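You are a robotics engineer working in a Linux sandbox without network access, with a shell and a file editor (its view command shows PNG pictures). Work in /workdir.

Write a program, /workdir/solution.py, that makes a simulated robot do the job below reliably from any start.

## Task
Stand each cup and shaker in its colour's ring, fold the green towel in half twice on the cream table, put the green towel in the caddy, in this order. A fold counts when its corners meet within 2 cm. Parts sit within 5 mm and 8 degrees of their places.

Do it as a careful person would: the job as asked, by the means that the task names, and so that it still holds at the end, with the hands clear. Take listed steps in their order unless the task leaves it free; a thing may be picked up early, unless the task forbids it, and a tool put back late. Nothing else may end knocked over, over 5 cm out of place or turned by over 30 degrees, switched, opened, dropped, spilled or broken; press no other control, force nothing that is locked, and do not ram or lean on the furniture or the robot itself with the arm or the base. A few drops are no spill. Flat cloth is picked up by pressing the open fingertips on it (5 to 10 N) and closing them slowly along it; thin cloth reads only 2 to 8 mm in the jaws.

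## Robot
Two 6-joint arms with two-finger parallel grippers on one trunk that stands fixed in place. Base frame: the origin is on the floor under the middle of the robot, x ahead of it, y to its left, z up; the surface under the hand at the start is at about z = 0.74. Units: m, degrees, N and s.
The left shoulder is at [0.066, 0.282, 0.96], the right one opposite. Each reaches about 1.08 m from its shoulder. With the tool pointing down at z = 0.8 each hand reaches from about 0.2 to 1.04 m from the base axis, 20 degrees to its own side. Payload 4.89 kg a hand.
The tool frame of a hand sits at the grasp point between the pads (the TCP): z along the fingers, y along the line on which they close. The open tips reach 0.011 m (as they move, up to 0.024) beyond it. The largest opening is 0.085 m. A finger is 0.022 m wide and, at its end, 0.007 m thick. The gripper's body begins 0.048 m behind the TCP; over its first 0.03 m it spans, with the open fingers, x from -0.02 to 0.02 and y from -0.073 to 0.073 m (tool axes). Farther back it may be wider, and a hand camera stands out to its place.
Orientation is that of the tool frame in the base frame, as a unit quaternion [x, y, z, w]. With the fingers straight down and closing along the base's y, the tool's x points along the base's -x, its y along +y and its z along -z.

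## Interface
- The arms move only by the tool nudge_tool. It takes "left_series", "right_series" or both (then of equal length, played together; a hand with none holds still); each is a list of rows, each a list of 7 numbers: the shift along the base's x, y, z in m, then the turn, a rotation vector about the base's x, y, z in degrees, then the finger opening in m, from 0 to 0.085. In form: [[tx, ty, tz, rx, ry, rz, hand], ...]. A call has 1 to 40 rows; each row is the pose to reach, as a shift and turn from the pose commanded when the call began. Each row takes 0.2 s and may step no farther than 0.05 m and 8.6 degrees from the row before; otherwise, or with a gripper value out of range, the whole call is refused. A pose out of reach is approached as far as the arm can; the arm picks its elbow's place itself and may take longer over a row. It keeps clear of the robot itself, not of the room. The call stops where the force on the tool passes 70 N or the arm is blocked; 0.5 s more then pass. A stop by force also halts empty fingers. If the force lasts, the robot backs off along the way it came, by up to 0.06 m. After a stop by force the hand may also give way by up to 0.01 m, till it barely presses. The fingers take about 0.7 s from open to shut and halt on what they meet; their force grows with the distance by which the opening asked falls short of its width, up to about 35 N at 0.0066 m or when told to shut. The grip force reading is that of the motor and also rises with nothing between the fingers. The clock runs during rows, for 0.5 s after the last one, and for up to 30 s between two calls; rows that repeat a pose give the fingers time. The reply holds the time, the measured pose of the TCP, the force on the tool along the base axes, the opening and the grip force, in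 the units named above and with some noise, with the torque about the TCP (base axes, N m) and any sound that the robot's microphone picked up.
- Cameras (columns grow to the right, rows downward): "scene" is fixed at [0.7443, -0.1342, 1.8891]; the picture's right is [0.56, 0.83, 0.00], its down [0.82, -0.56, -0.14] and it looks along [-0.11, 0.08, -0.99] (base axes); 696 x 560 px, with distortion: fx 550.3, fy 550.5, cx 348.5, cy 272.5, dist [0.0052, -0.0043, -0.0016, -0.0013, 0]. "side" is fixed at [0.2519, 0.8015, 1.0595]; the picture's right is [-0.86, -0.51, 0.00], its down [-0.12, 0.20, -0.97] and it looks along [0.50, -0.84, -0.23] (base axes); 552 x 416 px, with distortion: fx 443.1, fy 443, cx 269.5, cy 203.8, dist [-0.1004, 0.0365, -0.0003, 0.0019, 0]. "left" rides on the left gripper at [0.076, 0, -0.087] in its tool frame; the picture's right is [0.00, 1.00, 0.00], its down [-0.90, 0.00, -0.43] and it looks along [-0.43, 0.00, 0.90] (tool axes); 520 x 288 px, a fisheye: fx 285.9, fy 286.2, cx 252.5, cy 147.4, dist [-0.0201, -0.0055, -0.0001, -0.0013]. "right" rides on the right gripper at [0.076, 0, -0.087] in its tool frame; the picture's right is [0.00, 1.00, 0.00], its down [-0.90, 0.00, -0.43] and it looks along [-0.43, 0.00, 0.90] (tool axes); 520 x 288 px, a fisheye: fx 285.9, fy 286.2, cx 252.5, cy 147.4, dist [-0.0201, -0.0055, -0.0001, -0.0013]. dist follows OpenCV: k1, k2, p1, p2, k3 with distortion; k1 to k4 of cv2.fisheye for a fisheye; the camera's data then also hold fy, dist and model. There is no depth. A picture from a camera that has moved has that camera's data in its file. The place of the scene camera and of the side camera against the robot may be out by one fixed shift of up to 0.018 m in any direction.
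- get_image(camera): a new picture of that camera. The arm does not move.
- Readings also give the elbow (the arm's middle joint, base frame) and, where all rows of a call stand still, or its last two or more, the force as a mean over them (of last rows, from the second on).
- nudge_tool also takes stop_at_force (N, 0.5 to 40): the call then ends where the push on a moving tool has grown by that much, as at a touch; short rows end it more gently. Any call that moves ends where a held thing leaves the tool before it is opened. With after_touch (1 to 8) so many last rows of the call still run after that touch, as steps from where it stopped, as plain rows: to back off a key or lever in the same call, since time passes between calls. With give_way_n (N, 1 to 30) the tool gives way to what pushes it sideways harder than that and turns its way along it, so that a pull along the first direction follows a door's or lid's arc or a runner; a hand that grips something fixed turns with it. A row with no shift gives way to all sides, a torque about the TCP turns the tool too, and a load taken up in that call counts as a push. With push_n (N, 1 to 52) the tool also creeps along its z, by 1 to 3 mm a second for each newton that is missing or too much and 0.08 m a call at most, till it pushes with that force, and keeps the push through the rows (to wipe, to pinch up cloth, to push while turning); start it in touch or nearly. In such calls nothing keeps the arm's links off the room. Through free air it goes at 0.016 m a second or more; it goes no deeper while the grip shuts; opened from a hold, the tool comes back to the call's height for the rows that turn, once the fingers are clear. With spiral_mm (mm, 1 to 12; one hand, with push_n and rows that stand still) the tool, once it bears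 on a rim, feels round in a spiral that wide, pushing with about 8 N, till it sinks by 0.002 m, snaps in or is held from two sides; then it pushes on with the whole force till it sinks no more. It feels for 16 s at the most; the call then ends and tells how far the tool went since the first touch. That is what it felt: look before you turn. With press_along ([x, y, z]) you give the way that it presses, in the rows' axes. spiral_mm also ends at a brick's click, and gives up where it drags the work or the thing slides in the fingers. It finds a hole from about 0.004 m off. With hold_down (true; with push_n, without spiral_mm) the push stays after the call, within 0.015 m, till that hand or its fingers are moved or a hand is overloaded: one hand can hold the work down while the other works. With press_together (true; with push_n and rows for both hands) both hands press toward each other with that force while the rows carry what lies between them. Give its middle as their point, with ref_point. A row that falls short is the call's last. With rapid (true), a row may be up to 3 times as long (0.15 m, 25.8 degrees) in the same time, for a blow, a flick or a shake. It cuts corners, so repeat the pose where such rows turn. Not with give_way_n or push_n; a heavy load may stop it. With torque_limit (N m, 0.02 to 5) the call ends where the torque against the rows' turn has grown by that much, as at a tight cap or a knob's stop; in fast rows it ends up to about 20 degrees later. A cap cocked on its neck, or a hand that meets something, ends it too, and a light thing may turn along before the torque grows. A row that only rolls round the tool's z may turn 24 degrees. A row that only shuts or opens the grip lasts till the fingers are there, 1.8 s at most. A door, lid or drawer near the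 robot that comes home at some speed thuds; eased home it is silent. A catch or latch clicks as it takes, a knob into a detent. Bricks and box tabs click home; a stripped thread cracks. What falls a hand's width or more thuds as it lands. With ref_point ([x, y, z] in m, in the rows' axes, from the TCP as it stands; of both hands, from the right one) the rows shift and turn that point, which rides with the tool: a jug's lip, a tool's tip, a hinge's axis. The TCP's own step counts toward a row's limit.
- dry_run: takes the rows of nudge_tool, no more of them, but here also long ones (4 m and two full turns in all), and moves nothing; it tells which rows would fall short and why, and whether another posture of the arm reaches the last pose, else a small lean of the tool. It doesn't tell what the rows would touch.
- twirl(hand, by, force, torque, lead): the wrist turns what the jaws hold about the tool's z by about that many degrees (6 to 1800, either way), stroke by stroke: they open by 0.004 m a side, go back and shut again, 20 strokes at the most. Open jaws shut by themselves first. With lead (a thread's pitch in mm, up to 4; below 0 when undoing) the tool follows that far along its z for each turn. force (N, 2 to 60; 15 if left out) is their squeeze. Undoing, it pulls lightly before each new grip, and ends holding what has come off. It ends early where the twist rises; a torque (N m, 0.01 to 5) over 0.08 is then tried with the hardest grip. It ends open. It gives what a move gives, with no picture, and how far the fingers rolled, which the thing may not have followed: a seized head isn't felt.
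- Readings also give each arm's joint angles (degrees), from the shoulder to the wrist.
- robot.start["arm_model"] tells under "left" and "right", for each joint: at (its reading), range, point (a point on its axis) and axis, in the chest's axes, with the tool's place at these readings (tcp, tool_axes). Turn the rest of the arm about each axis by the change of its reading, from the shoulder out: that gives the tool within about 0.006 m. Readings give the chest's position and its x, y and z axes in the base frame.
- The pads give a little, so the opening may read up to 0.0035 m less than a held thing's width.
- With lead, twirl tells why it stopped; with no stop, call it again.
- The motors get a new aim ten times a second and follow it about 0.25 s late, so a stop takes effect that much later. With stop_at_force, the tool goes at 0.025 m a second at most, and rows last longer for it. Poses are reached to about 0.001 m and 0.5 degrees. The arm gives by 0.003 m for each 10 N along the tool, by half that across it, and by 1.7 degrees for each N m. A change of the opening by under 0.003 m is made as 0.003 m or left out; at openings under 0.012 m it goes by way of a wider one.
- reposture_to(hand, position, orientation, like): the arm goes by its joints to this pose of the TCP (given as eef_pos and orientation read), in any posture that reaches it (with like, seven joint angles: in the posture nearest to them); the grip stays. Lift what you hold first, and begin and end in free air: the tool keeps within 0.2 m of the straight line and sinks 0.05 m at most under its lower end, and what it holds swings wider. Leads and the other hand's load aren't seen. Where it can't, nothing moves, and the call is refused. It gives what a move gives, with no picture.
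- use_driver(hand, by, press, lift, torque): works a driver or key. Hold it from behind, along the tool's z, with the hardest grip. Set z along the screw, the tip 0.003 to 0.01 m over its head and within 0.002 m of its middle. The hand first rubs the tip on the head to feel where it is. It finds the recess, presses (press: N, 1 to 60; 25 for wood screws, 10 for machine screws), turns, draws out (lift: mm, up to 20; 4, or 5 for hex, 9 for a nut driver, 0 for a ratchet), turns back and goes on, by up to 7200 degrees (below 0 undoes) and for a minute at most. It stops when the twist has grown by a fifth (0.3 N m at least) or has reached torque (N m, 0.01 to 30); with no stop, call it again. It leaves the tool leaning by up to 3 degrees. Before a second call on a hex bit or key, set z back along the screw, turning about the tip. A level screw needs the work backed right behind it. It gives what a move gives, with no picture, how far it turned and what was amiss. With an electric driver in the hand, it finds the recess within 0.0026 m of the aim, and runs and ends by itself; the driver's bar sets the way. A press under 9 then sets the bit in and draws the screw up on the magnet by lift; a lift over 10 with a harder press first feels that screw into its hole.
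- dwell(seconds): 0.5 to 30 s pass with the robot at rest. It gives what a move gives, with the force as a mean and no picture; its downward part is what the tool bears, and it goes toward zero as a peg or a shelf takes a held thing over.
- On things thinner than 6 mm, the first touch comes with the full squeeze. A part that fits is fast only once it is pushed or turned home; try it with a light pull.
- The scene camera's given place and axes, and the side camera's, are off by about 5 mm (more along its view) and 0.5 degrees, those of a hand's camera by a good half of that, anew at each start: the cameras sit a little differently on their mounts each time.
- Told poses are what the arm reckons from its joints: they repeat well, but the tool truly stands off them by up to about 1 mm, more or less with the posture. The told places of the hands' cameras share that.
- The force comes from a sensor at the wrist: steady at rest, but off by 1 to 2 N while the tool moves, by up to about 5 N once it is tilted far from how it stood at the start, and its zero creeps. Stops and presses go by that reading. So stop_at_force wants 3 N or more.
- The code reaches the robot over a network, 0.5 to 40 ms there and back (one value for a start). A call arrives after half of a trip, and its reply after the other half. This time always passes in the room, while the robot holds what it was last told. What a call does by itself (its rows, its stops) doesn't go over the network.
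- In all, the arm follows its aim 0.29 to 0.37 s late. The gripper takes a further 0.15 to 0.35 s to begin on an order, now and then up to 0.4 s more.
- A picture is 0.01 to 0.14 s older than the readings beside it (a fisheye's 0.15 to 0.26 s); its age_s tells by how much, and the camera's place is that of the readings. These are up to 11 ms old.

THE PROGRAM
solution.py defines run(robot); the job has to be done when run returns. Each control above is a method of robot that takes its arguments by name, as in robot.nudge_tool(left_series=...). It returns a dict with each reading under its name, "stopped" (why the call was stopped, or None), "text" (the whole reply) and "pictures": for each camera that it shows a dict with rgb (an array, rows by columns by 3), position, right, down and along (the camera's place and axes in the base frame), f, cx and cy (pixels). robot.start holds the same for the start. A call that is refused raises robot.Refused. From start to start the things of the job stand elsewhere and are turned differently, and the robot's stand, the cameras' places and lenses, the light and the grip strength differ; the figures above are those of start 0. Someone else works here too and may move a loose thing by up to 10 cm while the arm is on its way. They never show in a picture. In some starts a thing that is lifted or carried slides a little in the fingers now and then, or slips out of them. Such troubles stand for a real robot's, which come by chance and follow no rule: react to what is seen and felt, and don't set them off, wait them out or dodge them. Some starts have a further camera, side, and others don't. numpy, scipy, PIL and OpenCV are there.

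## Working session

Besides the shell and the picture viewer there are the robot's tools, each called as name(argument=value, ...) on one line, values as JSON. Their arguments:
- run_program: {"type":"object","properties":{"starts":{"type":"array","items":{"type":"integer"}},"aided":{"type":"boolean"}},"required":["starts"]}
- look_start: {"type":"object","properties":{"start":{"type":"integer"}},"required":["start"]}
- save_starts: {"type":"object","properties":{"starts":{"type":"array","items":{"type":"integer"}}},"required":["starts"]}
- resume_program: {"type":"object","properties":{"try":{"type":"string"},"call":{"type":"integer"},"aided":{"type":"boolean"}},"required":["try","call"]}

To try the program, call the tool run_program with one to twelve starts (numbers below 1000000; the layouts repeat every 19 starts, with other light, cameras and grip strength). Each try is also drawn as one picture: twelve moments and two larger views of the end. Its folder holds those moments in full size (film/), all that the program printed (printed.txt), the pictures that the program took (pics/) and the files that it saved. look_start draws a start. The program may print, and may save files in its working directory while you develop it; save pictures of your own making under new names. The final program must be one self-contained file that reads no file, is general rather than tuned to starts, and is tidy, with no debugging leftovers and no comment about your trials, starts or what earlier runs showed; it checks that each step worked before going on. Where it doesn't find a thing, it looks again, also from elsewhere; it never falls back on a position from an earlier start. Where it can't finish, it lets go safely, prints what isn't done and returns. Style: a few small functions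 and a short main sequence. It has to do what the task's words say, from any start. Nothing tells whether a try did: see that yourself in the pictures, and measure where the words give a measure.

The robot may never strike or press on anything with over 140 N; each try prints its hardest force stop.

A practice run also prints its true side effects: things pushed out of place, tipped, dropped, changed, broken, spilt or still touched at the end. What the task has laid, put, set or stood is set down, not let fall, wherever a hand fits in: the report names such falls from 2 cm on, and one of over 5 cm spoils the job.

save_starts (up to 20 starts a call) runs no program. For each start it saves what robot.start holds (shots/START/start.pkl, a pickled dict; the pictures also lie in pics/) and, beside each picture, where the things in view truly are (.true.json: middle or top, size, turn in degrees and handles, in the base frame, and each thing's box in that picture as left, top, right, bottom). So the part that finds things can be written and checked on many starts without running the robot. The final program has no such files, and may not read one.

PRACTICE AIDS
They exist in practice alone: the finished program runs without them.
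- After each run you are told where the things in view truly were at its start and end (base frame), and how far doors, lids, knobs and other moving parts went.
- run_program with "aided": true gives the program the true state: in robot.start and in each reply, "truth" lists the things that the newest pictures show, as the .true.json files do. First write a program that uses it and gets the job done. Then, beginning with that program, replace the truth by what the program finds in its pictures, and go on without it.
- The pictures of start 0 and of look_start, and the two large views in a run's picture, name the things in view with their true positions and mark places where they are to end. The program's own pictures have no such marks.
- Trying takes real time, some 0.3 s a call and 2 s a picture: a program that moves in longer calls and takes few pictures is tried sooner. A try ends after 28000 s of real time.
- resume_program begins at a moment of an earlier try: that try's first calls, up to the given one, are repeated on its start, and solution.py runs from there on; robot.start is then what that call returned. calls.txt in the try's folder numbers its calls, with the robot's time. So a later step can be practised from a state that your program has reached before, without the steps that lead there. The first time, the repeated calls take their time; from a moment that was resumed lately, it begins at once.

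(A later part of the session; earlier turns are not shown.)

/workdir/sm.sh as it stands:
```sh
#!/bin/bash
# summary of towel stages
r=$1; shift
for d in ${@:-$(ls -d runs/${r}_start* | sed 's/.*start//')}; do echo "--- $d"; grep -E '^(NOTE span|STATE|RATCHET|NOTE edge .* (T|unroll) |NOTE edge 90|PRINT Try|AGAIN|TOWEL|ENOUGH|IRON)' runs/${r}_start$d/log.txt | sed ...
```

run_program(starts=[164,165,166,167,168,169,170,171,172,173,175,176], aided=true)

```text
start 164: the program ran to its end; ended at 406 s after 220 calls; force stops 0; side effects: none; picture: runs/035_start164/film.png
truly, at the start (base frame, m): red picnic cup middle [0.8, 0.398, 0.78], turned -50.0 degrees; yellow picnic cup middle [0.628, 0.36, 0.783], turned 76.0 degrees; blue picnic cup middle [0.881, 0.341, 0.783], turned -90.0 degrees; orange picnic cup middle [0.711, 0.341, 0.783], turned -90.0 degrees; salt shaker middle [0.68, 0.251, 0.784], turned -15.0 degrees; pepper shaker middle [0.975, 0.248, 0.756], turned -94.0 degrees; herb shaker middle [0.746, 0.168, 0.756], turned 1.0 degrees; spice shaker middle [0.809, 0.238, 0.784], turned -72.0 degrees; green towel middle [0.794, -0.071, 0.762], its own corners [[0.839, -0.006, 0.751], [0.891, -0.137, 0.744], [0.8, -0.131, 0.821], [0.712, 0.065, 0.741]], 27% lying open; cream table top [0.689, -0.089, 0.74], turned 90.0 degrees; caddy top [0.692, -0.479, 0.746], turned -90.0 degrees; cup board middle [0.754, 0.301, 0.744], turned -90.0 degrees; caddy middle [0.754, -0.479, 0.758], turned -90.0 degrees; green outlet valve middle [0.739, 0.615, 0.757], turned -90.0 degrees; chrome valve cover middle [0.809, 0.615, 0.759], turned -90.0 degrees
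truly, at the end (base frame, m): red picnic cup middle [0.8, 0.398, 0.78], turned -50.0 degrees; yellow picnic cup middle [0.628, 0.36, 0.783], turned 76.0 degrees; blue picnic cup middle [0.881, 0.341, 0.783], turned -90.0 degrees; orange picnic cup middle [0.711, 0.341, 0.783], turned -90.0 degrees; salt shaker middle [0.68, 0.251, 0.784], turned -15.0 degrees; pepper shaker middle [0.975, 0.248, 0.756], turned -94.0 degrees; herb shaker middle [0.714, 0.168, 0.756], turned -179.0 degrees; spice shaker middle [0.809, 0.238, 0.784], turned -72.0 degrees; green towel middle [0.488, -0.06, 0.745], its own corners [[0.4, 0.05, 0.745], [0.427, 0.062, 0.749], [0.433, 0.062, 0.741], [0.404, 0.05, 0.741]], 28% lying open; cream table top [0.689, -0.089, 0.74], turned 90.0 degrees; caddy top [0.692, -0.479, 0.746], turned -90.0 degrees; cup board middle [0.754, 0.301, 0.744], turned -90.0 degrees
Not done: the red cup is not in its ring; the yellow cup is not in its ring; the blue cup is not in its ring; the orange cup is not in its ring; the purple shaker is not in its ring; the green shaker is not in its ring; the black shaker is not in its ring; the white shaker is not in its ring; the towel is not folded and in the caddy

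start 165: the program ran to its end; ended at 263 s after 149 calls; force stops 0; side effects: none; picture: runs/035_start165/film.png
truly, at the start (base frame, m): red picnic cup middle [0.863, 0.195, 0.783], turned -108.0 degrees; yellow picnic cup middle [0.716, 0.298, 0.781], turned 87.0 degrees; blue picnic cup middle [0.959, 0.195, 0.783], turned -67.0 degrees; orange picnic cup middle [0.782, 0.222, 0.783], turned -108.0 degrees; salt shaker middle [0.726, 0.168, 0.784], turned -7.0 degrees; pepper shaker middle [0.625, 0.094, 0.756], turned -18.0 degrees; herb shaker middle [0.783, 0.13, 0.784], turned -180.0 degrees; spice shaker middle [0.689, 0.128, 0.784], turned 79.0 degrees; green towel middle [0.798, -0.204, 0.763], its own corners [[0.803, -0.128, 0.741], [0.911, -0.25, 0.743], [0.806, -0.22, 0.797], [0.715, -0.073, 0.741]], 26% lying open; cream table top [0.739, -0.189, 0.74], turned 90.0 degrees; caddy top [0.742, -0.579, 0.746], turned -90.0 degrees; cup board middle [0.81, 0.17, 0.744], turned -108.0 degrees; caddy middle [0.804, -0.579, 0.758], turned -90.0 degrees
truly, at the end (base frame, m): red picnic cup middle [0.863, 0.195, 0.783], turned -108.0 degrees; yellow picnic cup middle [0.716, 0.298, 0.781], turned 87.0 degrees; blue picnic cup middle [0.959, 0.195, 0.783], turned -67.0 degrees; orange picnic cup middle [0.782, 0.222, 0.783], turned -108.0 degrees; salt shaker middle [0.726, 0.168, 0.784], turned -7.0 degrees; pepper shaker middle [0.633, 0.091, 0.756], turned -18.0 degrees; herb shaker middle [0.783, 0.13, 0.784], turned -180.0 degrees; spice shaker middle [0.689, 0.128, 0.784], turned 79.0 degrees; green towel middle [0.521, -0.155, 0.744], its own corners [[0.446, -0.033, 0.743], [0.475, -0.028, 0.741], [0.457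, -0.036, 0.753], [0.444, -0.037, 0.744]], 27% lying open; cream table top [0.739, -0.189, 0.74], turned 90.0 degrees; caddy top [0.742, -0.579, 0.746], turned -90.0 degrees
Not done: the red cup is not in its ring; the yellow cup is not in its ring; the blue cup is not in its ring; the orange cup is not in its ring; the purple shaker is not in its ring; the green shaker is not in its ring; the black shaker is not in its ring; the white shaker is not in its ring; the towel is not folded and in the caddy

start 166: the program ran to its end; ended at 265 s after 156 calls; force stops 0; side effects: none; picture: runs/035_start166/film.png
truly, at the start (base frame, m): red picnic cup middle [0.851, 0.435, 0.78], turned -95.0 degrees; yellow picnic cup middle [0.632, 0.379, 0.783], turned -90.0 degrees; blue picnic cup middle [0.923, 0.336, 0.783], turned 165.0 degrees; orange picnic cup middle [0.717, 0.379, 0.783], turned -90.0 degrees; salt shaker middle [0.843, 0.334, 0.784], turned -51.0 degrees; pepper shaker middle [0.853, 0.265, 0.784], turned 49.0 degrees; herb shaker middle [0.647, 0.281, 0.784], turned -128.0 degrees; spice shaker middle [0.778, 0.303, 0.784], turned 177.0 degrees; green towel middle [0.713, -0.018, 0.763], its own corners [[0.761, 0.041, 0.748], [0.789, -0.111, 0.743], [0.644, -0.105, 0.741], [0.691, 0.13, 0.741]], 27% lying open; cream table top [0.689, -0.039, 0.74], turned 90.0 degrees; caddy top [0.692, -0.429, 0.746], turned -90.0 degrees; green outlet valve middle [0.739, 0.665, 0.757], turned -90.0 degrees
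truly, at the end (base frame, m): red picnic cup middle [0.851, 0.435, 0.78], turned -95.0 degrees; yellow picnic cup middle [0.632, 0.379, 0.783], turned -90.0 degrees; blue picnic cup middle [0.923, 0.336, 0.783], turned 165.0 degrees; orange picnic cup middle [0.717, 0.379, 0.783], turned -90.0 degrees; salt shaker middle [0.843, 0.334, 0.784], turned -51.0 degrees; pepper shaker middle [0.853, 0.265, 0.784], turned 49.0 degrees; herb shaker middle [0.647, 0.281, 0.784], turned -128.0 degrees; spice shaker middle [0.778, 0.303, 0.784], turned 177.0 degrees; green towel middle [0.48, -0.005, 0.745], its own corners [[0.404, 0.111, 0.748], [0.394, 0.109, 0.743], [0.404, 0.11, 0.741], [0.431, 0.091, 0.741]], 26% lying open; cream table top [0.689, -0.039, 0.74], turned 90.0 degrees; caddy top [0.692, -0.429, 0.746], turned -90.0 degrees; cup board middle [0.76, 0.339, 0.744], turned -90.0 degrees
Not done: the red cup is not in its ring; the yellow cup is not in its ring; the blue cup is not in its ring; the orange cup is not in its ring; the purple shaker is not in its ring; the green shaker is not in its ring; the black shaker is not in its ring; the white shaker is not in its ring; the towel is not folded and in the caddy

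start 167: the program ran to its end; ended at 280 s after 152 calls; force stops 0; side effects: none; picture: runs/035_start167/film.png
truly, at the start (base frame, m): red picnic cup middle [0.696, 0.241, 0.783], turned -90.0 degrees; yellow picnic cup middle [0.526, 0.241, 0.783], turned -90.0 degrees; blue picnic cup middle [0.786, 0.279, 0.783], turned -106.0 degrees; orange picnic cup middle [0.611, 0.241, 0.783], turned -90.0 degrees; salt shaker middle [0.584, 0.143, 0.784], turned -25.0 degrees; pepper shaker middle [0.877, 0.18, 0.756], turned -89.0 degrees; herb shaker middle [0.681, 0.18, 0.784], turned -6.0 degrees; spice shaker middle [0.7, 0.061, 0.756], turned 0.0 degrees; green towel middle [0.642, -0.163, 0.763], its own corners [[0.692, -0.101, 0.741], [0.713, -0.263, 0.744], [0.642, -0.201, 0.808], [0.671, -0.01, 0.741]], 26% lying open; cream table top [0.589, -0.189, 0.74], turned 90.0 degrees; caddy top [0.592, -0.579, 0.746], turned -90.0 degrees; caddy middle [0.654, -0.579, 0.758], turned -90.0 degrees; cup board middle [0.654, 0.201, 0.744], turned -90.0 degrees
truly, at the end (base frame, m): red picnic cup middle [0.696, 0.241, 0.783], turned -90.0 degrees; yellow picnic cup middle [0.526, 0.241, 0.783], turned -90.0 degrees; blue picnic cup middle [0.786, 0.279, 0.783], turned -106.0 degrees; orange picnic cup middle [0.611, 0.241, 0.783], turned -90.0 degrees; salt shaker middle [0.584, 0.143, 0.784], turned -25.0 degrees; pepper shaker middle [0.877, 0.18, 0.756], turned -89.0 degrees; herb shaker middle [0.681, 0.18, 0.784], turned -6.0 degrees; spice shaker middle [0.7, 0.061, 0.756], turned 0.0 degrees; green towel middle [0.469, -0.153, 0.744], its own corners [[0.396, -0.032, 0.743], [0.408, -0.034, 0.741], [0.398, -0.034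, 0.753], [0.394, -0.033, 0.744]], 26% lying open; cream table top [0.589, -0.189, 0.74], turned 90.0 degrees; caddy top [0.592, -0.579, 0.746], turned -90.0 degrees; cup board middle [0.654, 0.201, 0.744], turned -90.0 degrees; caddy middle [0.654, -0.579, 0.758], turned -90.0 degrees; green outlet valve middle [0.639, 0.515, 0.757], turned -90.0 degrees
Not done: the red cup is not in its ring; the yellow cup is not in its ring; the blue cup is not in its ring; the orange cup is not in its ring; the purple shaker is not in its ring; the green shaker is not in its ring; the black shaker is not in its ring; the white shaker is not in its ring; the towel is not folded and in the caddy

start 168: the program ran to its end; ended at 259 s after 146 calls; force stops 0; side effects: none; picture: runs/035_start168/film.png
truly, at the start (base frame, m): red picnic cup middle [0.808, 0.441, 0.783], turned -93.0 degrees; yellow picnic cup middle [0.643, 0.475, 0.783], turned 62.0 degrees; blue picnic cup middle [0.886, 0.468, 0.783], turned 85.0 degrees; orange picnic cup middle [0.723, 0.445, 0.783], turned -93.0 degrees; salt shaker middle [0.604, 0.344, 0.784], turned 178.0 degrees; pepper shaker middle [0.901, 0.324, 0.784], turned -94.0 degrees; herb shaker middle [0.668, 0.385, 0.784], turned -135.0 degrees; spice shaker middle [0.749, 0.356, 0.784], turned 178.0 degrees; green towel middle [0.728, 0.09, 0.761], its own corners [[0.751, 0.156, 0.741], [0.797, -0.001, 0.744], [0.744, 0.038, 0.791], [0.709, 0.222, 0.741]], 23% lying open; cream table top [0.689, 0.011, 0.74], turned 90.0 degrees; caddy top [0.692, -0.379, 0.746], turned -90.0 degrees; cup board middle [0.764, 0.403, 0.744], turned -93.0 degrees; green outlet valve middle [0.739, 0.715, 0.757], turned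 -90.0 degrees; chrome valve cover middle [0.809, 0.715, 0.759], turned -90.0 degrees; yellow ball cage middle [0.739, 0.795, 0.759], turned -90.0 degrees
truly, at the end (base frame, m): red picnic cup middle [0.808, 0.441, 0.783], turned -93.0 degrees; yellow picnic cup middle [0.643, 0.475, 0.783], turned 62.0 degrees; blue picnic cup middle [0.886, 0.468, 0.783], turned 85.0 degrees; orange picnic cup middle [0.723, 0.445, 0.783], turned -93.0 degrees; salt shaker middle [0.604, 0.344, 0.784], turned 178.0 degrees; pepper shaker middle [0.901, 0.324, 0.784], turned -94.0 degrees; herb shaker middle [0.668, 0.385, 0.784], turned -135.0 degrees; spice shaker middle [0.749, 0.356, 0.784], turned 178.0 degrees; green towel middle [0.462, 0.04, 0.744], its own corners [[0.39, 0.155, 0.747], [0.381, 0.156, 0.744], [0.382, 0.153, 0.743], [0.385, 0.151, 0.741]], 26% lying open; cream table top [0.689, 0.011, 0.74], turned 90.0 degrees; caddy top [0.692, -0.379, 0.746], turned -90.0 degrees; cup board middle [0.764, 0.403, 0.744], turned -93.0 degrees; caddy middle [0.754, -0.379, 0.758], turned -90.0 degrees
Not done: the red cup is not in its ring; the yellow cup is not in its ring; the blue cup is not in its ring; the orange cup is not in its ring; the purple shaker is not in its ring; the green shaker is not in its ring; the black shaker is not in its ring; the white shaker is not in its ring; the towel is not folded and in the caddy

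start 169: the program ran to its end; ended at 252 s after 149 calls; force stops 0; side effects: none; picture: runs/035_start169/film.png
truly, at the start (base frame, m): red picnic cup middle [0.804, 0.231, 0.783], turned 40.0 degrees; yellow picnic cup middle [0.53, 0.365, 0.783], turned 92.0 degrees; blue picnic cup middle [0.832, 0.336, 0.781], turned -83.0 degrees; orange picnic cup middle [0.611, 0.341, 0.783], turned -90.0 degrees; salt shaker middle [0.644, 0.259, 0.784], turned 55.0 degrees; pepper shaker middle [0.726, 0.167, 0.756], turned -1.0 degrees; herb shaker middle [0.562, 0.246, 0.784], turned -162.0 degrees; spice shaker middle [0.439, 0.242, 0.756], turned 90.0 degrees; green towel middle [0.657, -0.046, 0.763], its own corners [[0.651, 0.027, 0.741], [0.771, -0.084, 0.744], [0.692, -0.078, 0.8], [0.536, 0.056, 0.741]], 26% lying open; cream table top [0.589, -0.089, 0.74], turned 90.0 degrees; caddy top [0.592, -0.479, 0.746], turned -90.0 degrees; cup board middle [0.654, 0.301, 0.744], turned -90.0 degrees; caddy middle [0.654, -0.479, 0.758], turned -90.0 degrees; green outlet valve middle [0.639, 0.615, 0.757], turned -90.0 degrees; chrome valve cover middle [0.709, 0.615, 0.759], turned -90.0 degrees
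truly, at the end (base frame, m): red picnic cup middle [0.804, 0.231, 0.783], turned 40.0 degrees; yellow picnic cup middle [0.53, 0.365, 0.783], turned 92.0 degrees; blue picnic cup middle [0.832, 0.336, 0.781], turned -83.0 degrees; orange picnic cup middle [0.611, 0.341, 0.783], turned -90.0 degrees; salt shaker middle [0.644, 0.259, 0.784], turned 55.0 degrees; pepper shaker middle [0.726, 0.167, 0.756], turned -1.0 degrees; herb shaker middle [0.562, 0.246, 0.784], turned -162.0 degrees; spice shaker middle [0.439, 0.232, 0.756], turned -90.0 degrees; green towel middle [0.443, -0.084, 0.748], its own corners [[0.379, 0.055, 0.745], [0.342, -0.079, 0.741], [0.366, -0.024, 0.741], [0.416, 0.062, 0.741]], 33% lying open; cream table top [0.589, -0.089, 0.74], turned 90.0 degrees; caddy top [0.592, -0.479, 0.746], turned -90.0 degrees; cup board middle [0.654, 0.301, 0.744], turned -90.0 degrees; caddy middle [0.654, -0.479, 0.758], turned -90.0 degrees; green outlet valve middle [0.639, 0.615, 0.757], turned -90.0 degrees; chrome valve cover middle [0.709, 0.615, 0.759], turned -90.0 degrees; yellow ball cage middle [0.639, 0.695, 0.759], turned -90.0 degrees
Not done: the red cup is not in its ring; the yellow cup is not in its ring; the blue cup is not in its ring; the orange cup is not in its ring; the purple shaker is not in its ring; the green shaker is not in its ring; the black shaker is not in its ring; the white shaker is not in its ring; the towel is not folded and in the caddy

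start 170: the program ran to its end; ended at 367 s after 210 calls; force stops 0; side effects: none; picture: runs/035_start170/film.png
truly, at the start (base frame, m): red picnic cup middle [0.792, 0.348, 0.783], turned -86.0 degrees; yellow picnic cup middle [0.622, 0.336, 0.783], turned -86.0 degrees; blue picnic cup middle [0.877, 0.354, 0.783], turned -86.0 degrees; orange picnic cup middle [0.714, 0.371, 0.783], turned 17.0 degrees; salt shaker middle [0.884, 0.18, 0.756], turned 6.0 degrees; pepper shaker middle [0.852, 0.285, 0.784], turned -85.0 degrees; herb shaker middle [0.603, 0.238, 0.784], turned -141.0 degrees; spice shaker middle [0.775, 0.257, 0.784], turned 176.0 degrees; green towel middle [0.729, -0.004, 0.762], its own corners [[0.798, 0.041, 0.766], [0.796, -0.101, 0.743], [0.74, -0.065, 0.791], [0.712, 0.144, 0.741]], 23% lying open; cream table top [0.639, -0.089, 0.74], turned 90.0 degrees; caddy top [0.642, -0.479, 0.746], turned -90.0 degrees; cup board middle [0.753, 0.305, 0.744], turned -86.0 degrees; caddy middle [0.704, -0.479, 0.758], turned -90.0 degrees; green outlet valve middle [0.689, 0.615, 0.757], turned -90.0 degrees; chrome valve cover middle [0.759, 0.615, 0.759], turned -90.0 degrees; orange plunger middle [0.894, 0.615, 0.797], turned -90.0 degrees
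truly, at the end (base frame, m): red picnic cup middle [0.792, 0.348, 0.783], turned -86.0 degrees; yellow picnic cup middle [0.622, 0.336, 0.783], turned -86.0 degrees; blue picnic cup middle [0.877, 0.354, 0.783], turned -86.0 degrees; orange picnic cup middle [0.714, 0.371, 0.783], turned 17.0 degrees; salt shaker middle [0.884, 0.18, 0.756], turned 6.0 degrees; pepper shaker middle [0.852, 0.285, 0.784], turned -85.0 degrees; herb shaker middle [0.603, 0.238, 0.784], turned -141.0 degrees; spice shaker middle [0.775, 0.257, 0.784], turned 176.0 degrees; green towel middle [0.46, -0.063, 0.744], its own corners [[0.378, 0.054, 0.742], [0.442, 0.021, 0.741], [0.375, 0.044, 0.748], [0.373, 0.047, 0.742]], 27% lying open; cream table top [0.639, -0.089, 0.74], turned 90.0 degrees; caddy top [0.642, -0.479, 0.746], turned -90.0 degrees; caddy middle [0.704, -0.479, 0.758], turned -90.0 degrees; green outlet valve middle [0.689, 0.615, 0.757], turned -90.0 degrees; cup board middle [0.753, 0.305, 0.744], turned -86.0 degrees
Not done: the red cup is not in its ring; the yellow cup is not in its ring; the blue cup is not in its ring; the orange cup is not in its ring; the purple shaker is not in its ring; the green shaker is not in its ring; the black shaker is not in its ring; the white shaker is not in its ring; the towel is not folded and in the caddy

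start 171: the program ran to its end; ended at 248 s after 147 calls; force stops 0; side effects: none; picture: runs/035_start171/film.png
truly, at the start (base frame, m): red picnic cup middle [0.746, 0.391, 0.783], turned -90.0 degrees; yellow picnic cup middle [0.576, 0.391, 0.783], turned -90.0 degrees; blue picnic cup middle [0.885, 0.379, 0.78], turned 60.0 degrees; orange picnic cup middle [0.661, 0.391, 0.783], turned -90.0 degrees; salt shaker middle [0.726, 0.213, 0.756], turned -1.0 degrees; pepper shaker middle [0.842, 0.274, 0.784], turned 76.0 degrees; herb shaker middle [0.576, 0.306, 0.784], turned -90.0 degrees; spice shaker middle [0.778, 0.325, 0.784], turned 13.0 degrees; green towel middle [0.666, 0.052, 0.762], its own corners [[0.666, 0.12, 0.741], [0.765, -0.012, 0.743], [0.693, 0.018, 0.794], [0.605, 0.182, 0.741]], 24% lying open; cream table top [0.639, -0.039, 0.74], turned 90.0 degrees; caddy top [0.642, -0.429, 0.746], turned -90.0 degrees; cup board middle [0.704, 0.351, 0.744], turned -90.0 degrees; caddy middle [0.704, -0.429, 0.758], turned -90.0 degrees
truly, at the end (base frame, m): red picnic cup middle [0.746, 0.391, 0.783], turned -90.0 degrees; yellow picnic cup middle [0.576, 0.391, 0.783], turned -90.0 degrees; blue picnic cup middle [0.885, 0.379, 0.78], turned 60.0 degrees; orange picnic cup middle [0.661, 0.391, 0.783], turned -90.0 degrees; salt shaker middle [0.726, 0.213, 0.756], turned -1.0 degrees; pepper shaker middle [0.842, 0.274, 0.784], turned 76.0 degrees; herb shaker middle [0.576, 0.306, 0.784], turned -90.0 degrees; spice shaker middle [0.778, 0.325, 0.784], turned 13.0 degrees; green towel middle [0.47, -0.002, 0.744], its own corners [[0.406, 0.121, 0.751], [0.398, 0.117, 0.744], [0.392, 0.115, 0.741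], [0.418, 0.119, 0.741]], 27% lying open; cream table top [0.639, -0.039, 0.74], turned 90.0 degrees; caddy top [0.642, -0.429, 0.746], turned -90.0 degrees; cup board middle [0.704, 0.351, 0.744], turned -90.0 degrees; caddy middle [0.704, -0.429, 0.758], turned -90.0 degrees; green outlet valve middle [0.689, 0.665, 0.757], turned -90.0 degrees
Not done: the red cup is not in its ring; the yellow cup is not in its ring; the blue cup is not in its ring; the orange cup is not in its ring; the purple shaker is not in its ring; the green shaker is not in its ring; the black shaker is not in its ring; the white shaker is not in its ring; the towel is not folded and in the caddy

start 172: the program ran to its end; ended at 290 s after 166 calls; force stops 0; side effects: none; picture: runs/035_start172/film.png
truly, at the start (base frame, m): red picnic cup middle [0.777, 0.386, 0.783], turned -91.0 degrees; yellow picnic cup middle [0.607, 0.389, 0.783], turned -91.0 degrees; blue picnic cup middle [0.862, 0.384, 0.783], turned -91.0 degrees; orange picnic cup middle [0.698, 0.363, 0.783], turned 80.0 degrees; salt shaker middle [0.691, 0.303, 0.784], turned -91.0 degrees; pepper shaker middle [0.864, 0.27, 0.784], turned -142.0 degrees; herb shaker middle [0.632, 0.297, 0.784], turned -155.0 degrees; spice shaker middle [0.796, 0.312, 0.784], turned 156.0 degrees; green towel middle [0.699, -0.051, 0.763], its own corners [[0.741, 0.027, 0.741], [0.79, -0.123, 0.742], [0.714, -0.108, 0.81], [0.62, 0.071, 0.742]], 24% lying open; cream table top [0.639, -0.039, 0.74], turned 90.0 degrees; caddy top [0.642, -0.429, 0.746], turned -90.0 degrees; cup board middle [0.734, 0.347, 0.744], turned -91.0 degrees; green outlet valve middle [0.689, 0.665, 0.757], turned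 -90.0 degrees; chrome valve cover middle [0.759, 0.665, 0.759], turned -90.0 degrees; caddy middle [0.704, -0.429, 0.758], turned -90.0 degrees; orange plunger middle [0.894, 0.665, 0.797], turned -90.0 degrees
truly, at the end (base frame, m): red picnic cup middle [0.777, 0.386, 0.783], turned -91.0 degrees; yellow picnic cup middle [0.607, 0.389, 0.783], turned -91.0 degrees; blue picnic cup middle [0.862, 0.384, 0.783], turned -91.0 degrees; orange picnic cup middle [0.698, 0.363, 0.783], turned 80.0 degrees; salt shaker middle [0.691, 0.303, 0.784], turned -91.0 degrees; pepper shaker middle [0.864, 0.27, 0.784], turned -142.0 degrees; herb shaker middle [0.632, 0.297, 0.784], turned -155.0 degrees; spice shaker middle [0.796, 0.312, 0.784], turned 156.0 degrees; green towel middle [0.464, -0.007, 0.744], its own corners [[0.403, 0.117, 0.747], [0.375, 0.106, 0.744], [0.378, 0.104, 0.741], [0.408, 0.114, 0.741]], 28% lying open; cream table top [0.639, -0.039, 0.74], turned 90.0 degrees; caddy top [0.642, -0.429, 0.746], turned -90.0 degrees; caddy middle [0.704, -0.429, 0.758], turned -90.0 degrees; cup board middle [0.734, 0.347, 0.744], turned -91.0 degrees; green outlet valve middle [0.689, 0.665, 0.757], turned -90.0 degrees
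Not done: the red cup is not in its ring; the yellow cup is not in its ring; the blue cup is not in its ring; the orange cup is not in its ring; the purple shaker is not in its ring; the green shaker is not in its ring; the black shaker is not in its ring; the white shaker is not in its ring; the towel is not folded and in the caddy

start 173: the program ran to its end; ended at 272 s after 147 calls; force stops 0; side effects: none; picture: runs/035_start173/film.png
truly, at the start (base frame, m): red picnic cup middle [0.702, 0.319, 0.783], turned -93.0 degrees; yellow picnic cup middle [0.532, 0.327, 0.783], turned -93.0 degrees; blue picnic cup middle [0.773, 0.338, 0.783], turned 85.0 degrees; orange picnic cup middle [0.617, 0.323, 0.783], turned -93.0 degrees; salt shaker middle [0.582, 0.249, 0.784], turned -10.0 degrees; pepper shaker middle [0.787, 0.21, 0.784], turned 5.0 degrees; herb shaker middle [0.528, 0.242, 0.784], turned -93.0 degrees; spice shaker middle [0.721, 0.255, 0.784], turned 70.0 degrees; green towel middle [0.665, -0.093, 0.762], its own corners [[0.695, -0.024, 0.741], [0.749, -0.178, 0.744], [0.688, -0.137, 0.783], [0.649, 0.045, 0.741]], 25% lying open; cream table top [0.589, -0.139, 0.74], turned 90.0 degrees; caddy top [0.592, -0.529, 0.746], turned -90.0 degrees; cup board middle [0.658, 0.281, 0.744], turned -93.0 degrees; caddy middle [0.654, -0.529, 0.758], turned -90.0 degrees; green outlet valve middle [0.639, 0.565, 0.757], turned -90.0 degrees; chrome valve cover middle [0.709, 0.565, 0.759], turned -90.0 degrees; orange plunger middle [0.844, 0.565, 0.797], turned -90.0 degrees
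truly, at the end (base frame, m): red picnic cup middle [0.702, 0.319, 0.783], turned -93.0 degrees; yellow picnic cup middle [0.532, 0.327, 0.783], turned -93.0 degrees; blue picnic cup middle [0.773, 0.338, 0.783], turned 85.0 degrees; orange picnic cup middle [0.617, 0.323, 0.783], turned -93.0 degrees; salt shaker middle [0.582, 0.249, 0.784], turned -10.0 degrees; pepper shaker middle [0.787, 0.21, 0.784], turned 5.0 degrees; herb shaker middle [0.528, 0.242, 0.784], turned -93.0 degrees; spice shaker middle [0.721, 0.255, 0.784], turned 70.0 degrees; green towel middle [0.469, -0.096, 0.744], its own corners [[0.399, 0.026, 0.751], [0.396, 0.023, 0.744], [0.398, 0.023, 0.742], [0.409, 0.023, 0.741]], 26% lying open; cream table top [0.589, -0.139, 0.74], turned 90.0 degrees; caddy top [0.592, -0.529, 0.746], turned -90.0 degrees; cup board middle [0.658, 0.281, 0.744], turned -93.0 degrees; caddy middle [0.654, -0.529, 0.758], turned -90.0 degrees; green outlet valve middle [0.639, 0.565, 0.757], turned -90.0 degrees; chrome valve cover middle [0.709, 0.565, 0.759], turned -90.0 degrees
Not done: the red cup is not in its ring; the yellow cup is not in its ring; the blue cup is not in its ring; the orange cup is not in its ring; the purple shaker is not in its ring; the green shaker is not in its ring; the black shaker is not in its ring; the white shaker is not in its ring; the towel is not folded and in the caddy

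start 175: the program ran to its end; ended at 289 s after 150 calls; force stops 0; side effects: none; picture: runs/035_start175/film.png
truly, at the start (base frame, m): red picnic cup middle [0.746, 0.291, 0.783], turned -90.0 degrees; yellow picnic cup middle [0.576, 0.291, 0.783], turned -90.0 degrees; blue picnic cup middle [0.854, 0.274, 0.783], turned -73.0 degrees; orange picnic cup middle [0.661, 0.291, 0.783], turned -90.0 degrees; salt shaker middle [0.635, 0.118, 0.756], turned 180.0 degrees; pepper shaker middle [0.863, 0.12, 0.756], turned 0.0 degrees; herb shaker middle [0.535, 0.096, 0.776], turned -54.0 degrees; spice shaker middle [0.7, 0.209, 0.784], turned 36.0 degrees; green towel middle [0.712, -0.085, 0.762], its own corners [[0.694, -0.012, 0.748], [0.825, -0.098, 0.743], [0.756, -0.181, 0.759], [0.578, -0.002, 0.741]], 24% lying open; cream table top [0.639, -0.139, 0.74], turned 90.0 degrees; caddy top [0.642, -0.529, 0.746], turned -90.0 degrees; caddy middle [0.704, -0.529, 0.758], turned -90.0 degrees; green outlet valve middle [0.689, 0.565, 0.757], turned -90.0 degrees; yellow ball cage middle [0.689, 0.645, 0.759], turned -90.0 degrees; blue valve ball middle [0.689, 0.725, 0.762], turned -90.0 degrees; chrome valve cover middle [0.759, 0.565, 0.759], turned -90.0 degrees
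truly, at the end (base frame, m): red picnic cup middle [0.746, 0.291, 0.783], turned -90.0 degrees; yellow picnic cup middle [0.576, 0.291, 0.783], turned -90.0 degrees; blue picnic cup middle [0.854, 0.274, 0.783], turned -73.0 degrees; orange picnic cup middle [0.661, 0.291, 0.783], turned -90.0 degrees; salt shaker middle [0.635, 0.118, 0.756], turned 180.0 degrees; pepper shaker middle [0.863, 0.12, 0.756], turned 0.0 degrees; herb shaker middle [0.535, 0.096, 0.776], turned -55.0 degrees; spice shaker middle [0.7, 0.209, 0.784], turned 36.0 degrees; green towel middle [0.468, -0.105, 0.745], its own corners [[0.394, 0.015, 0.743], [0.418, 0.019, 0.741], [0.401, 0.017, 0.747], [0.382, 0.007, 0.742]], 28% lying open; cream table top [0.639, -0.139, 0.74], turned 90.0 degrees; caddy top [0.642, -0.529, 0.746], turned -90.0 degrees; cup board middle [0.704, 0.251, 0.744], turned -90.0 degrees; caddy middle [0.704, -0.529, 0.758], turned -90.0 degrees
Not done: the red cup is not in its ring; the yellow cup is not in its ring; the blue cup is not in its ring; the orange cup is not in its ring; the purple shaker is not in its ring; the green shaker is not in its ring; the black shaker is not in its ring; the white shaker is not in its ring; the towel is not folded and in the caddy

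start 176: the program ran to its end; ended at 358 s after 201 calls; force stops 0; side effects: none; picture: runs/035_start176/film.png
truly, at the start (base frame, m): red picnic cup middle [0.745, 0.447, 0.78], turned -172.0 degrees; yellow picnic cup middle [0.621, 0.416, 0.783], turned 117.0 degrees; blue picnic cup middle [0.842, 0.447, 0.78], turned 84.0 degrees; orange picnic cup middle [0.731, 0.355, 0.783], turned 177.0 degrees; salt shaker middle [0.798, 0.376, 0.784], turned -165.0 degrees; pepper shaker middle [0.803, 0.211, 0.756], turned 1.0 degrees; herb shaker middle [0.482, 0.288, 0.756], turned -90.0 degrees; spice shaker middle [0.737, 0.225, 0.756], turned 2.0 degrees; green towel middle [0.708, -0.006, 0.759], its own corners [[0.734, 0.066, 0.741], [0.815, -0.035, 0.745], [0.74, -0.05, 0.791], [0.621, 0.097, 0.742]], 24% lying open; cream table top [0.639, -0.039, 0.74], turned 90.0 degrees; caddy top [0.642, -0.429, 0.746], turned -90.0 degrees; cup board middle [0.704, 0.351, 0.744], turned -90.0 degrees; green outlet valve middle [0.689, 0.665, 0.757], turned -90.0 degrees; caddy middle [0.704, -0.429, 0.758], turned -90.0 degrees; chrome valve cover middle [0.759, 0.665, 0.759], turned -90.0 degrees
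truly, at the end (base frame, m): red picnic cup middle [0.745, 0.447, 0.78], turned -172.0 degrees; yellow picnic cup middle [0.621, 0.416, 0.783], turned 117.0 degrees; blue picnic cup middle [0.842, 0.447, 0.78], turned 84.0 degrees; orange picnic cup middle [0.731, 0.355, 0.783], turned 177.0 degrees; salt shaker middle [0.798, 0.376, 0.784], turned -165.0 degrees; pepper shaker middle [0.803, 0.211, 0.756], turned 1.0 degrees; herb shaker middle [0.482, 0.197, 0.756], turned -91.0 degrees; spice shaker middle [0.737, 0.225, 0.756], turned 2.0 degrees; green towel middle [0.469, -0.012, 0.744], its own corners [[0.376, 0.083, 0.742], [0.409, 0.082, 0.746], [0.403, 0.116, 0.741], [0.381, 0.106, 0.741]], 29% lying open; cream table top [0.639, -0.039, 0.74], turned 90.0 degrees; caddy top [0.642, -0.429, 0.746], turned -90.0 degrees; cup board middle [0.704, 0.351, 0.744], turned -90.0 degrees; caddy middle [0.704, -0.429, 0.758], turned -90.0 degrees; green outlet valve middle [0.689, 0.665, 0.757], turned -90.0 degrees
Not done: the red cup is not in its ring; the yellow cup is not in its ring; the blue cup is not in its ring; the orange cup is not in its ring; the purple shaker is not in its ring; the green shaker is not in its ring; the black shaker is not in its ring; the white shaker is not in its ring; the towel is not folded and in the caddy
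```

```bash
cd /workdir; ./sm.sh 035
```

```text
--- 164
span 0.4736 [259 455 399 67] [423 48 278 530]
span 0.2541 [267 486 403 67] [49 427 448 279]
STATE 0 False gaps [8 5 1 13] w [4 0] len [-115 -41] true [378 275 334 323 400 512] z [0 4 1 0]
STATE 0 True gaps [6 2 6 25] w [4 2] len [-73 -70] true [342 364 327 332 474 491] z [12 6 0 5]
STATE 1 T area 0.98 [4 5 4 6] [-1 -5 5 -3] true [9 5 332 333 337 328] z [3 9 1 0]
RATCHET 44 inset [12 10] off [-1 4] [2.4 4.4] [17 16 8 7] > 18 [2.4 4.4] [18 18 6 6] > 21 [3.2 4.4] [19 18 5 5] > 54 [4.0 4.4] [39 34 23 20]
STATE 2 T area 1.05 [16 17 12 6] [2 4 1 23] true [30 31 6 10 35 27] z [4 8 0 0]
--- 165
span 0.4737 [403 37 291 521] [281 507 374 53]
span 0.2918 [438 41 306 533] [534 297 53 431]
STATE 0 True gaps [4 1 1 1] w [-2 -4] len [-58 -58] true [374 373 337 332 499 504] z [2 0 6 2]
STATE 1 T area 0.98 [4 9 2 7] [4 -5 6 -8] true [3 13 337 333 335 334] z [0 2 11 0]
RATCHET 51 inset [11 14] off [-2 -3] [3.6 4.4] [24 19 23 18] > 54 [4.0 4.4] [35 56 31 39]
STATE 2 T area 1.03 [14 6 8 5] [-7 5 1 13] true [29 16 5 23 15 32] z [2 0 12 3]
--- 166
span 0.4707 [261 498 407 51] [416 31 274 513]
span 0.2725 [290 518 431 60] [56 433 525 295]
STATE 0 True gaps [15 4 1 1] w [2 0] len [-48 -56] true [373 364 316 333 496 486] z [6 8 2 13]
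STATE 1 T area 1.01 [6 7 3 6] [1 2 7 1] true [8 23 318 336 332 322] z [6 1 0 14]
RATCHET 44 inset [5 13] off [5 0] [4.0 2.4] [18 19 17 18] > 18 [3.2 2.4] [17 21 17 21] > 21 [4.0 2.4] [15 22 16 23]
STATE 2 T area 1.01 [7 6 16 5] [4 4 -8 8] true [11 33 34 10 7 41] z [7 2 0 0]
--- 167
span 0.4748 [419 57 290 492] [265 507 384 63]
span 0.2844 [436 60 301 526] [525 315 53 432]
STATE 0 True gaps [4 7 1 2] w [9 1] len [-65 -57] true [365 371 333 334 495 499] z [0 0 4 2]
STATE 1 T area 0.99 [2 5 2 1] [5 -4 4 -6] true [4 15 338 335 338 335] z [0 3 12 0]
RATCHET 51 inset [7 11] off [-1 -2] [5.3 5.3] [18 20 17 20] > 54 [5.9 5.3] [36 39 36 40]
STATE 2 T area 0.99 [3 4 4 6] [-8 4 -6 7] true [12 10 2 16 10 14] z [2 0 12 3]
--- 168
span 0.4743 [281 498 387 30] [403 66 284 504]
span 0.2912 [298 543 467 32] [40 431 537 316]
STATE 0 True gaps [1 4 1 2] w [1 0] len [-55 -51] true [373 374 328 336 494 505] z [0 1 2 0]
STATE 1 T area 1.02 [2 10 4 6] [4 5 4 3] true [10 2 327 337 327 337] z [3 0 0 2]
RATCHET 44 inset [8 9] off [-4 1] [2.8 5.3] [15 20 15 20] > 18 [3.7 5.3] [13 22 13 23]
STATE 2 T area 1.03 [2 4 3 7] [0 7 0 3] true [10 4 9 3 9 7] z [6 3 2 0]
--- 169
span 0.4723 [256 502 385 33] [429 65 281 502]
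span 0.2302 [273 515 449 40] [84 437 506 253]
STATE 0 True gaps [3 4 14 8] w [3 3] len [-48 -48] true [378 364 336 332 493 506] z [4 2 2 0]
STATE 1 T area 1.02 [3 6 2 5] [3 2 5 4] true [46 2 336 306 337 305] z [3 0 0 2]
RATCHET 51 inset [11 -6] off [-1 -18] [2.4 4.8] [18 21 18 22] > 54 [10.3 4.8] [16 37 16 39]
STATE 2 T area 1.26 [63 37 8 7] [33 37 -5 75] true [139 99 38 60 80 159] z [4 0 0 0]
--- 170
span 0.4368 [34 420 427 109] [468 246 26 442]
span 0.4426 [35 411 476 112] [475 255 37 428]
span 0.4733 [30 430 506 101] [503 257 37 417]
span 0.2481 [435 55 284 500] [514 262 38 418]
STATE 0 True gaps [17 5 1 2] w [-1 0] len [-60 -60] true [359 370 334 318 501 476] z [3 22 0 2]
STATE 1 T area 0.98 [7 7 2 1] [11 -7 1 -7] true [32 9 335 322 343 315] z [3 24 3 0]
RATCHET 44 inset [3 11] off [13 -2] [2.3 4.4] [27 12 20 10] > 18 [2.3 4.4] [29 15 18 10] > 21 [2.1 4.4] [25 17 15 10] > 54 [6.7 4.4] [27 30 21 19]
STATE 2 T area 1.01 [7 2 5 14] [-6 -3 -5 17] true [72 7 9 71 12 74] z [1 0 7 1]
--- 171
span 0.4725 [256 515 426 64] [432 52 262 509]
span 0.269 [286 520 437 68] [56 432 528 280]
STATE 0 True gaps [7 2 6 15] w [3 4] len [-49 -51] true [366 370 336 328 499 493] z [4 2 9 0]
STATE 1 T area 1.02 [2 2 3 6] [-1 4 6 3] true [7 3 337 334 335 336] z [7 0 0 1]
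RATCHET 51 inset [9 11] off [-1 -1] [2.4 4.0] [16 20 15 18] > 54 [3.5 4.0] [34 41 31 36]
STATE 2 T area 1.05 [8 5 3 6] [-1 4 -2 16] true [11 26 16 7 18 20] z [10 3 0 0]
--- 172
span 0.4736 [269 501 409 47] [410 30 285 513]
span 0.2863 [298 538 445 34] [54 432 534 305]
STATE 0 True gaps [2 4 10 1] w [5 5] len [-49 -53] true [374 374 334 335 499 505] z [1 2 2 0]
STATE 1 T area 1.02 [3 7 4 5] [4 2 6 3] true [5 4 335 336 332 339] z [4 0 0 2]
RATCHET 44 inset [10 9] off [-2 1] [2.4 5.3] [17 18 8 8] > 18 [2.4 5.3] [18 18 8 8] > 21 [2.4 5.3] [18 18 7 8] > 54 [4.8 5.3] [32 38 19 23]
STATE 2 T area 1.08 [11 15 6 8] [-3 5 3 29] true [30 32 8 5 29 34] z [6 3 0 0]
--- 173
span 0.4742 [255 506 383 48] [430 34 284 515]
span 0.2739 [295 505 402 49] [61 433 520 296]
STATE 0 True gaps [2 1 1 1] w [3 1] len [-52 -52] true [375 374 334 335 500 504] z [4 2 3 1]
STATE 1 T area 1.03 [3 4 4 6] [6 4 7 4] true [8 4 335 337 337 335] z [8 0 0 3]
RATCHET 51 inset [11 11] off [-1 -2] [6.1 4.8] [16 18 17 19] > 54 [6.1 4.8] [36 38 36 39]
STATE 2 T area 1.04 [5 3 5 5] [3 5 1 7] true [8 11 14 3 10 13] z [10 3 1 0]
--- 175
span 0.4736 [413 57 284 482] [271 515 410 19]
span 0.2907 [447 62 308 537] [535 298 56 432]
STATE 0 True gaps [10 2 1 1] w [0 3] len [-59 -55] true [368 375 335 328 502 493] z [2 19 1 2]
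STATE 1 T area 1.00 [2 6 4 1] [6 -1 5 -6] true [21 6 338 330 336 333] z [0 19 6 0]
RATCHET 51 inset [8 12] off [2 0] [3.2 2.9] [19 17 20 17] > 54 [4.3 2.9] [34 39 34 37]
STATE 2 T area 1.04 [16 3 20 6] [-14 8 1 23] true [24 22 14 18 8 38] z [2 0 6 1]
--- 176
span 0.4744 [263 510 384 59] [414 41 284 514]
span 0.2878 [302 545 451 59] [55 433 532 314]
STATE 0 False gaps [2 1 13 2] w [-26 -4] len [-50 -50] true [373 376 333 336 500 504] z [6 2 2 0]
STATE 0 True gaps [4 14 1 6] w [8 1] len [-77 -65] true [317 360 322 320 469 463] z [3 0 0 12]
STATE 1 T area 1.00 [4 11 2 6] [6 -3 6 -1] true [17 4 336 328 339 325] z [0 1 2 0]
RATCHET 44 inset [1 6] off [-6 1] [2.4 5.3] [14 18 9 9] > 18 [2.9 5.3] [13 19 5 7] > 21 [2.9 5.3] [13 19 4 7] > 54 [4.0 5.3] [28 35 18 21]
STATE 2 T area 1.08 [15 6 3 6] [10 1 -3 28] true [33 24 24 35 43 37] z [1 5 0 0]
```

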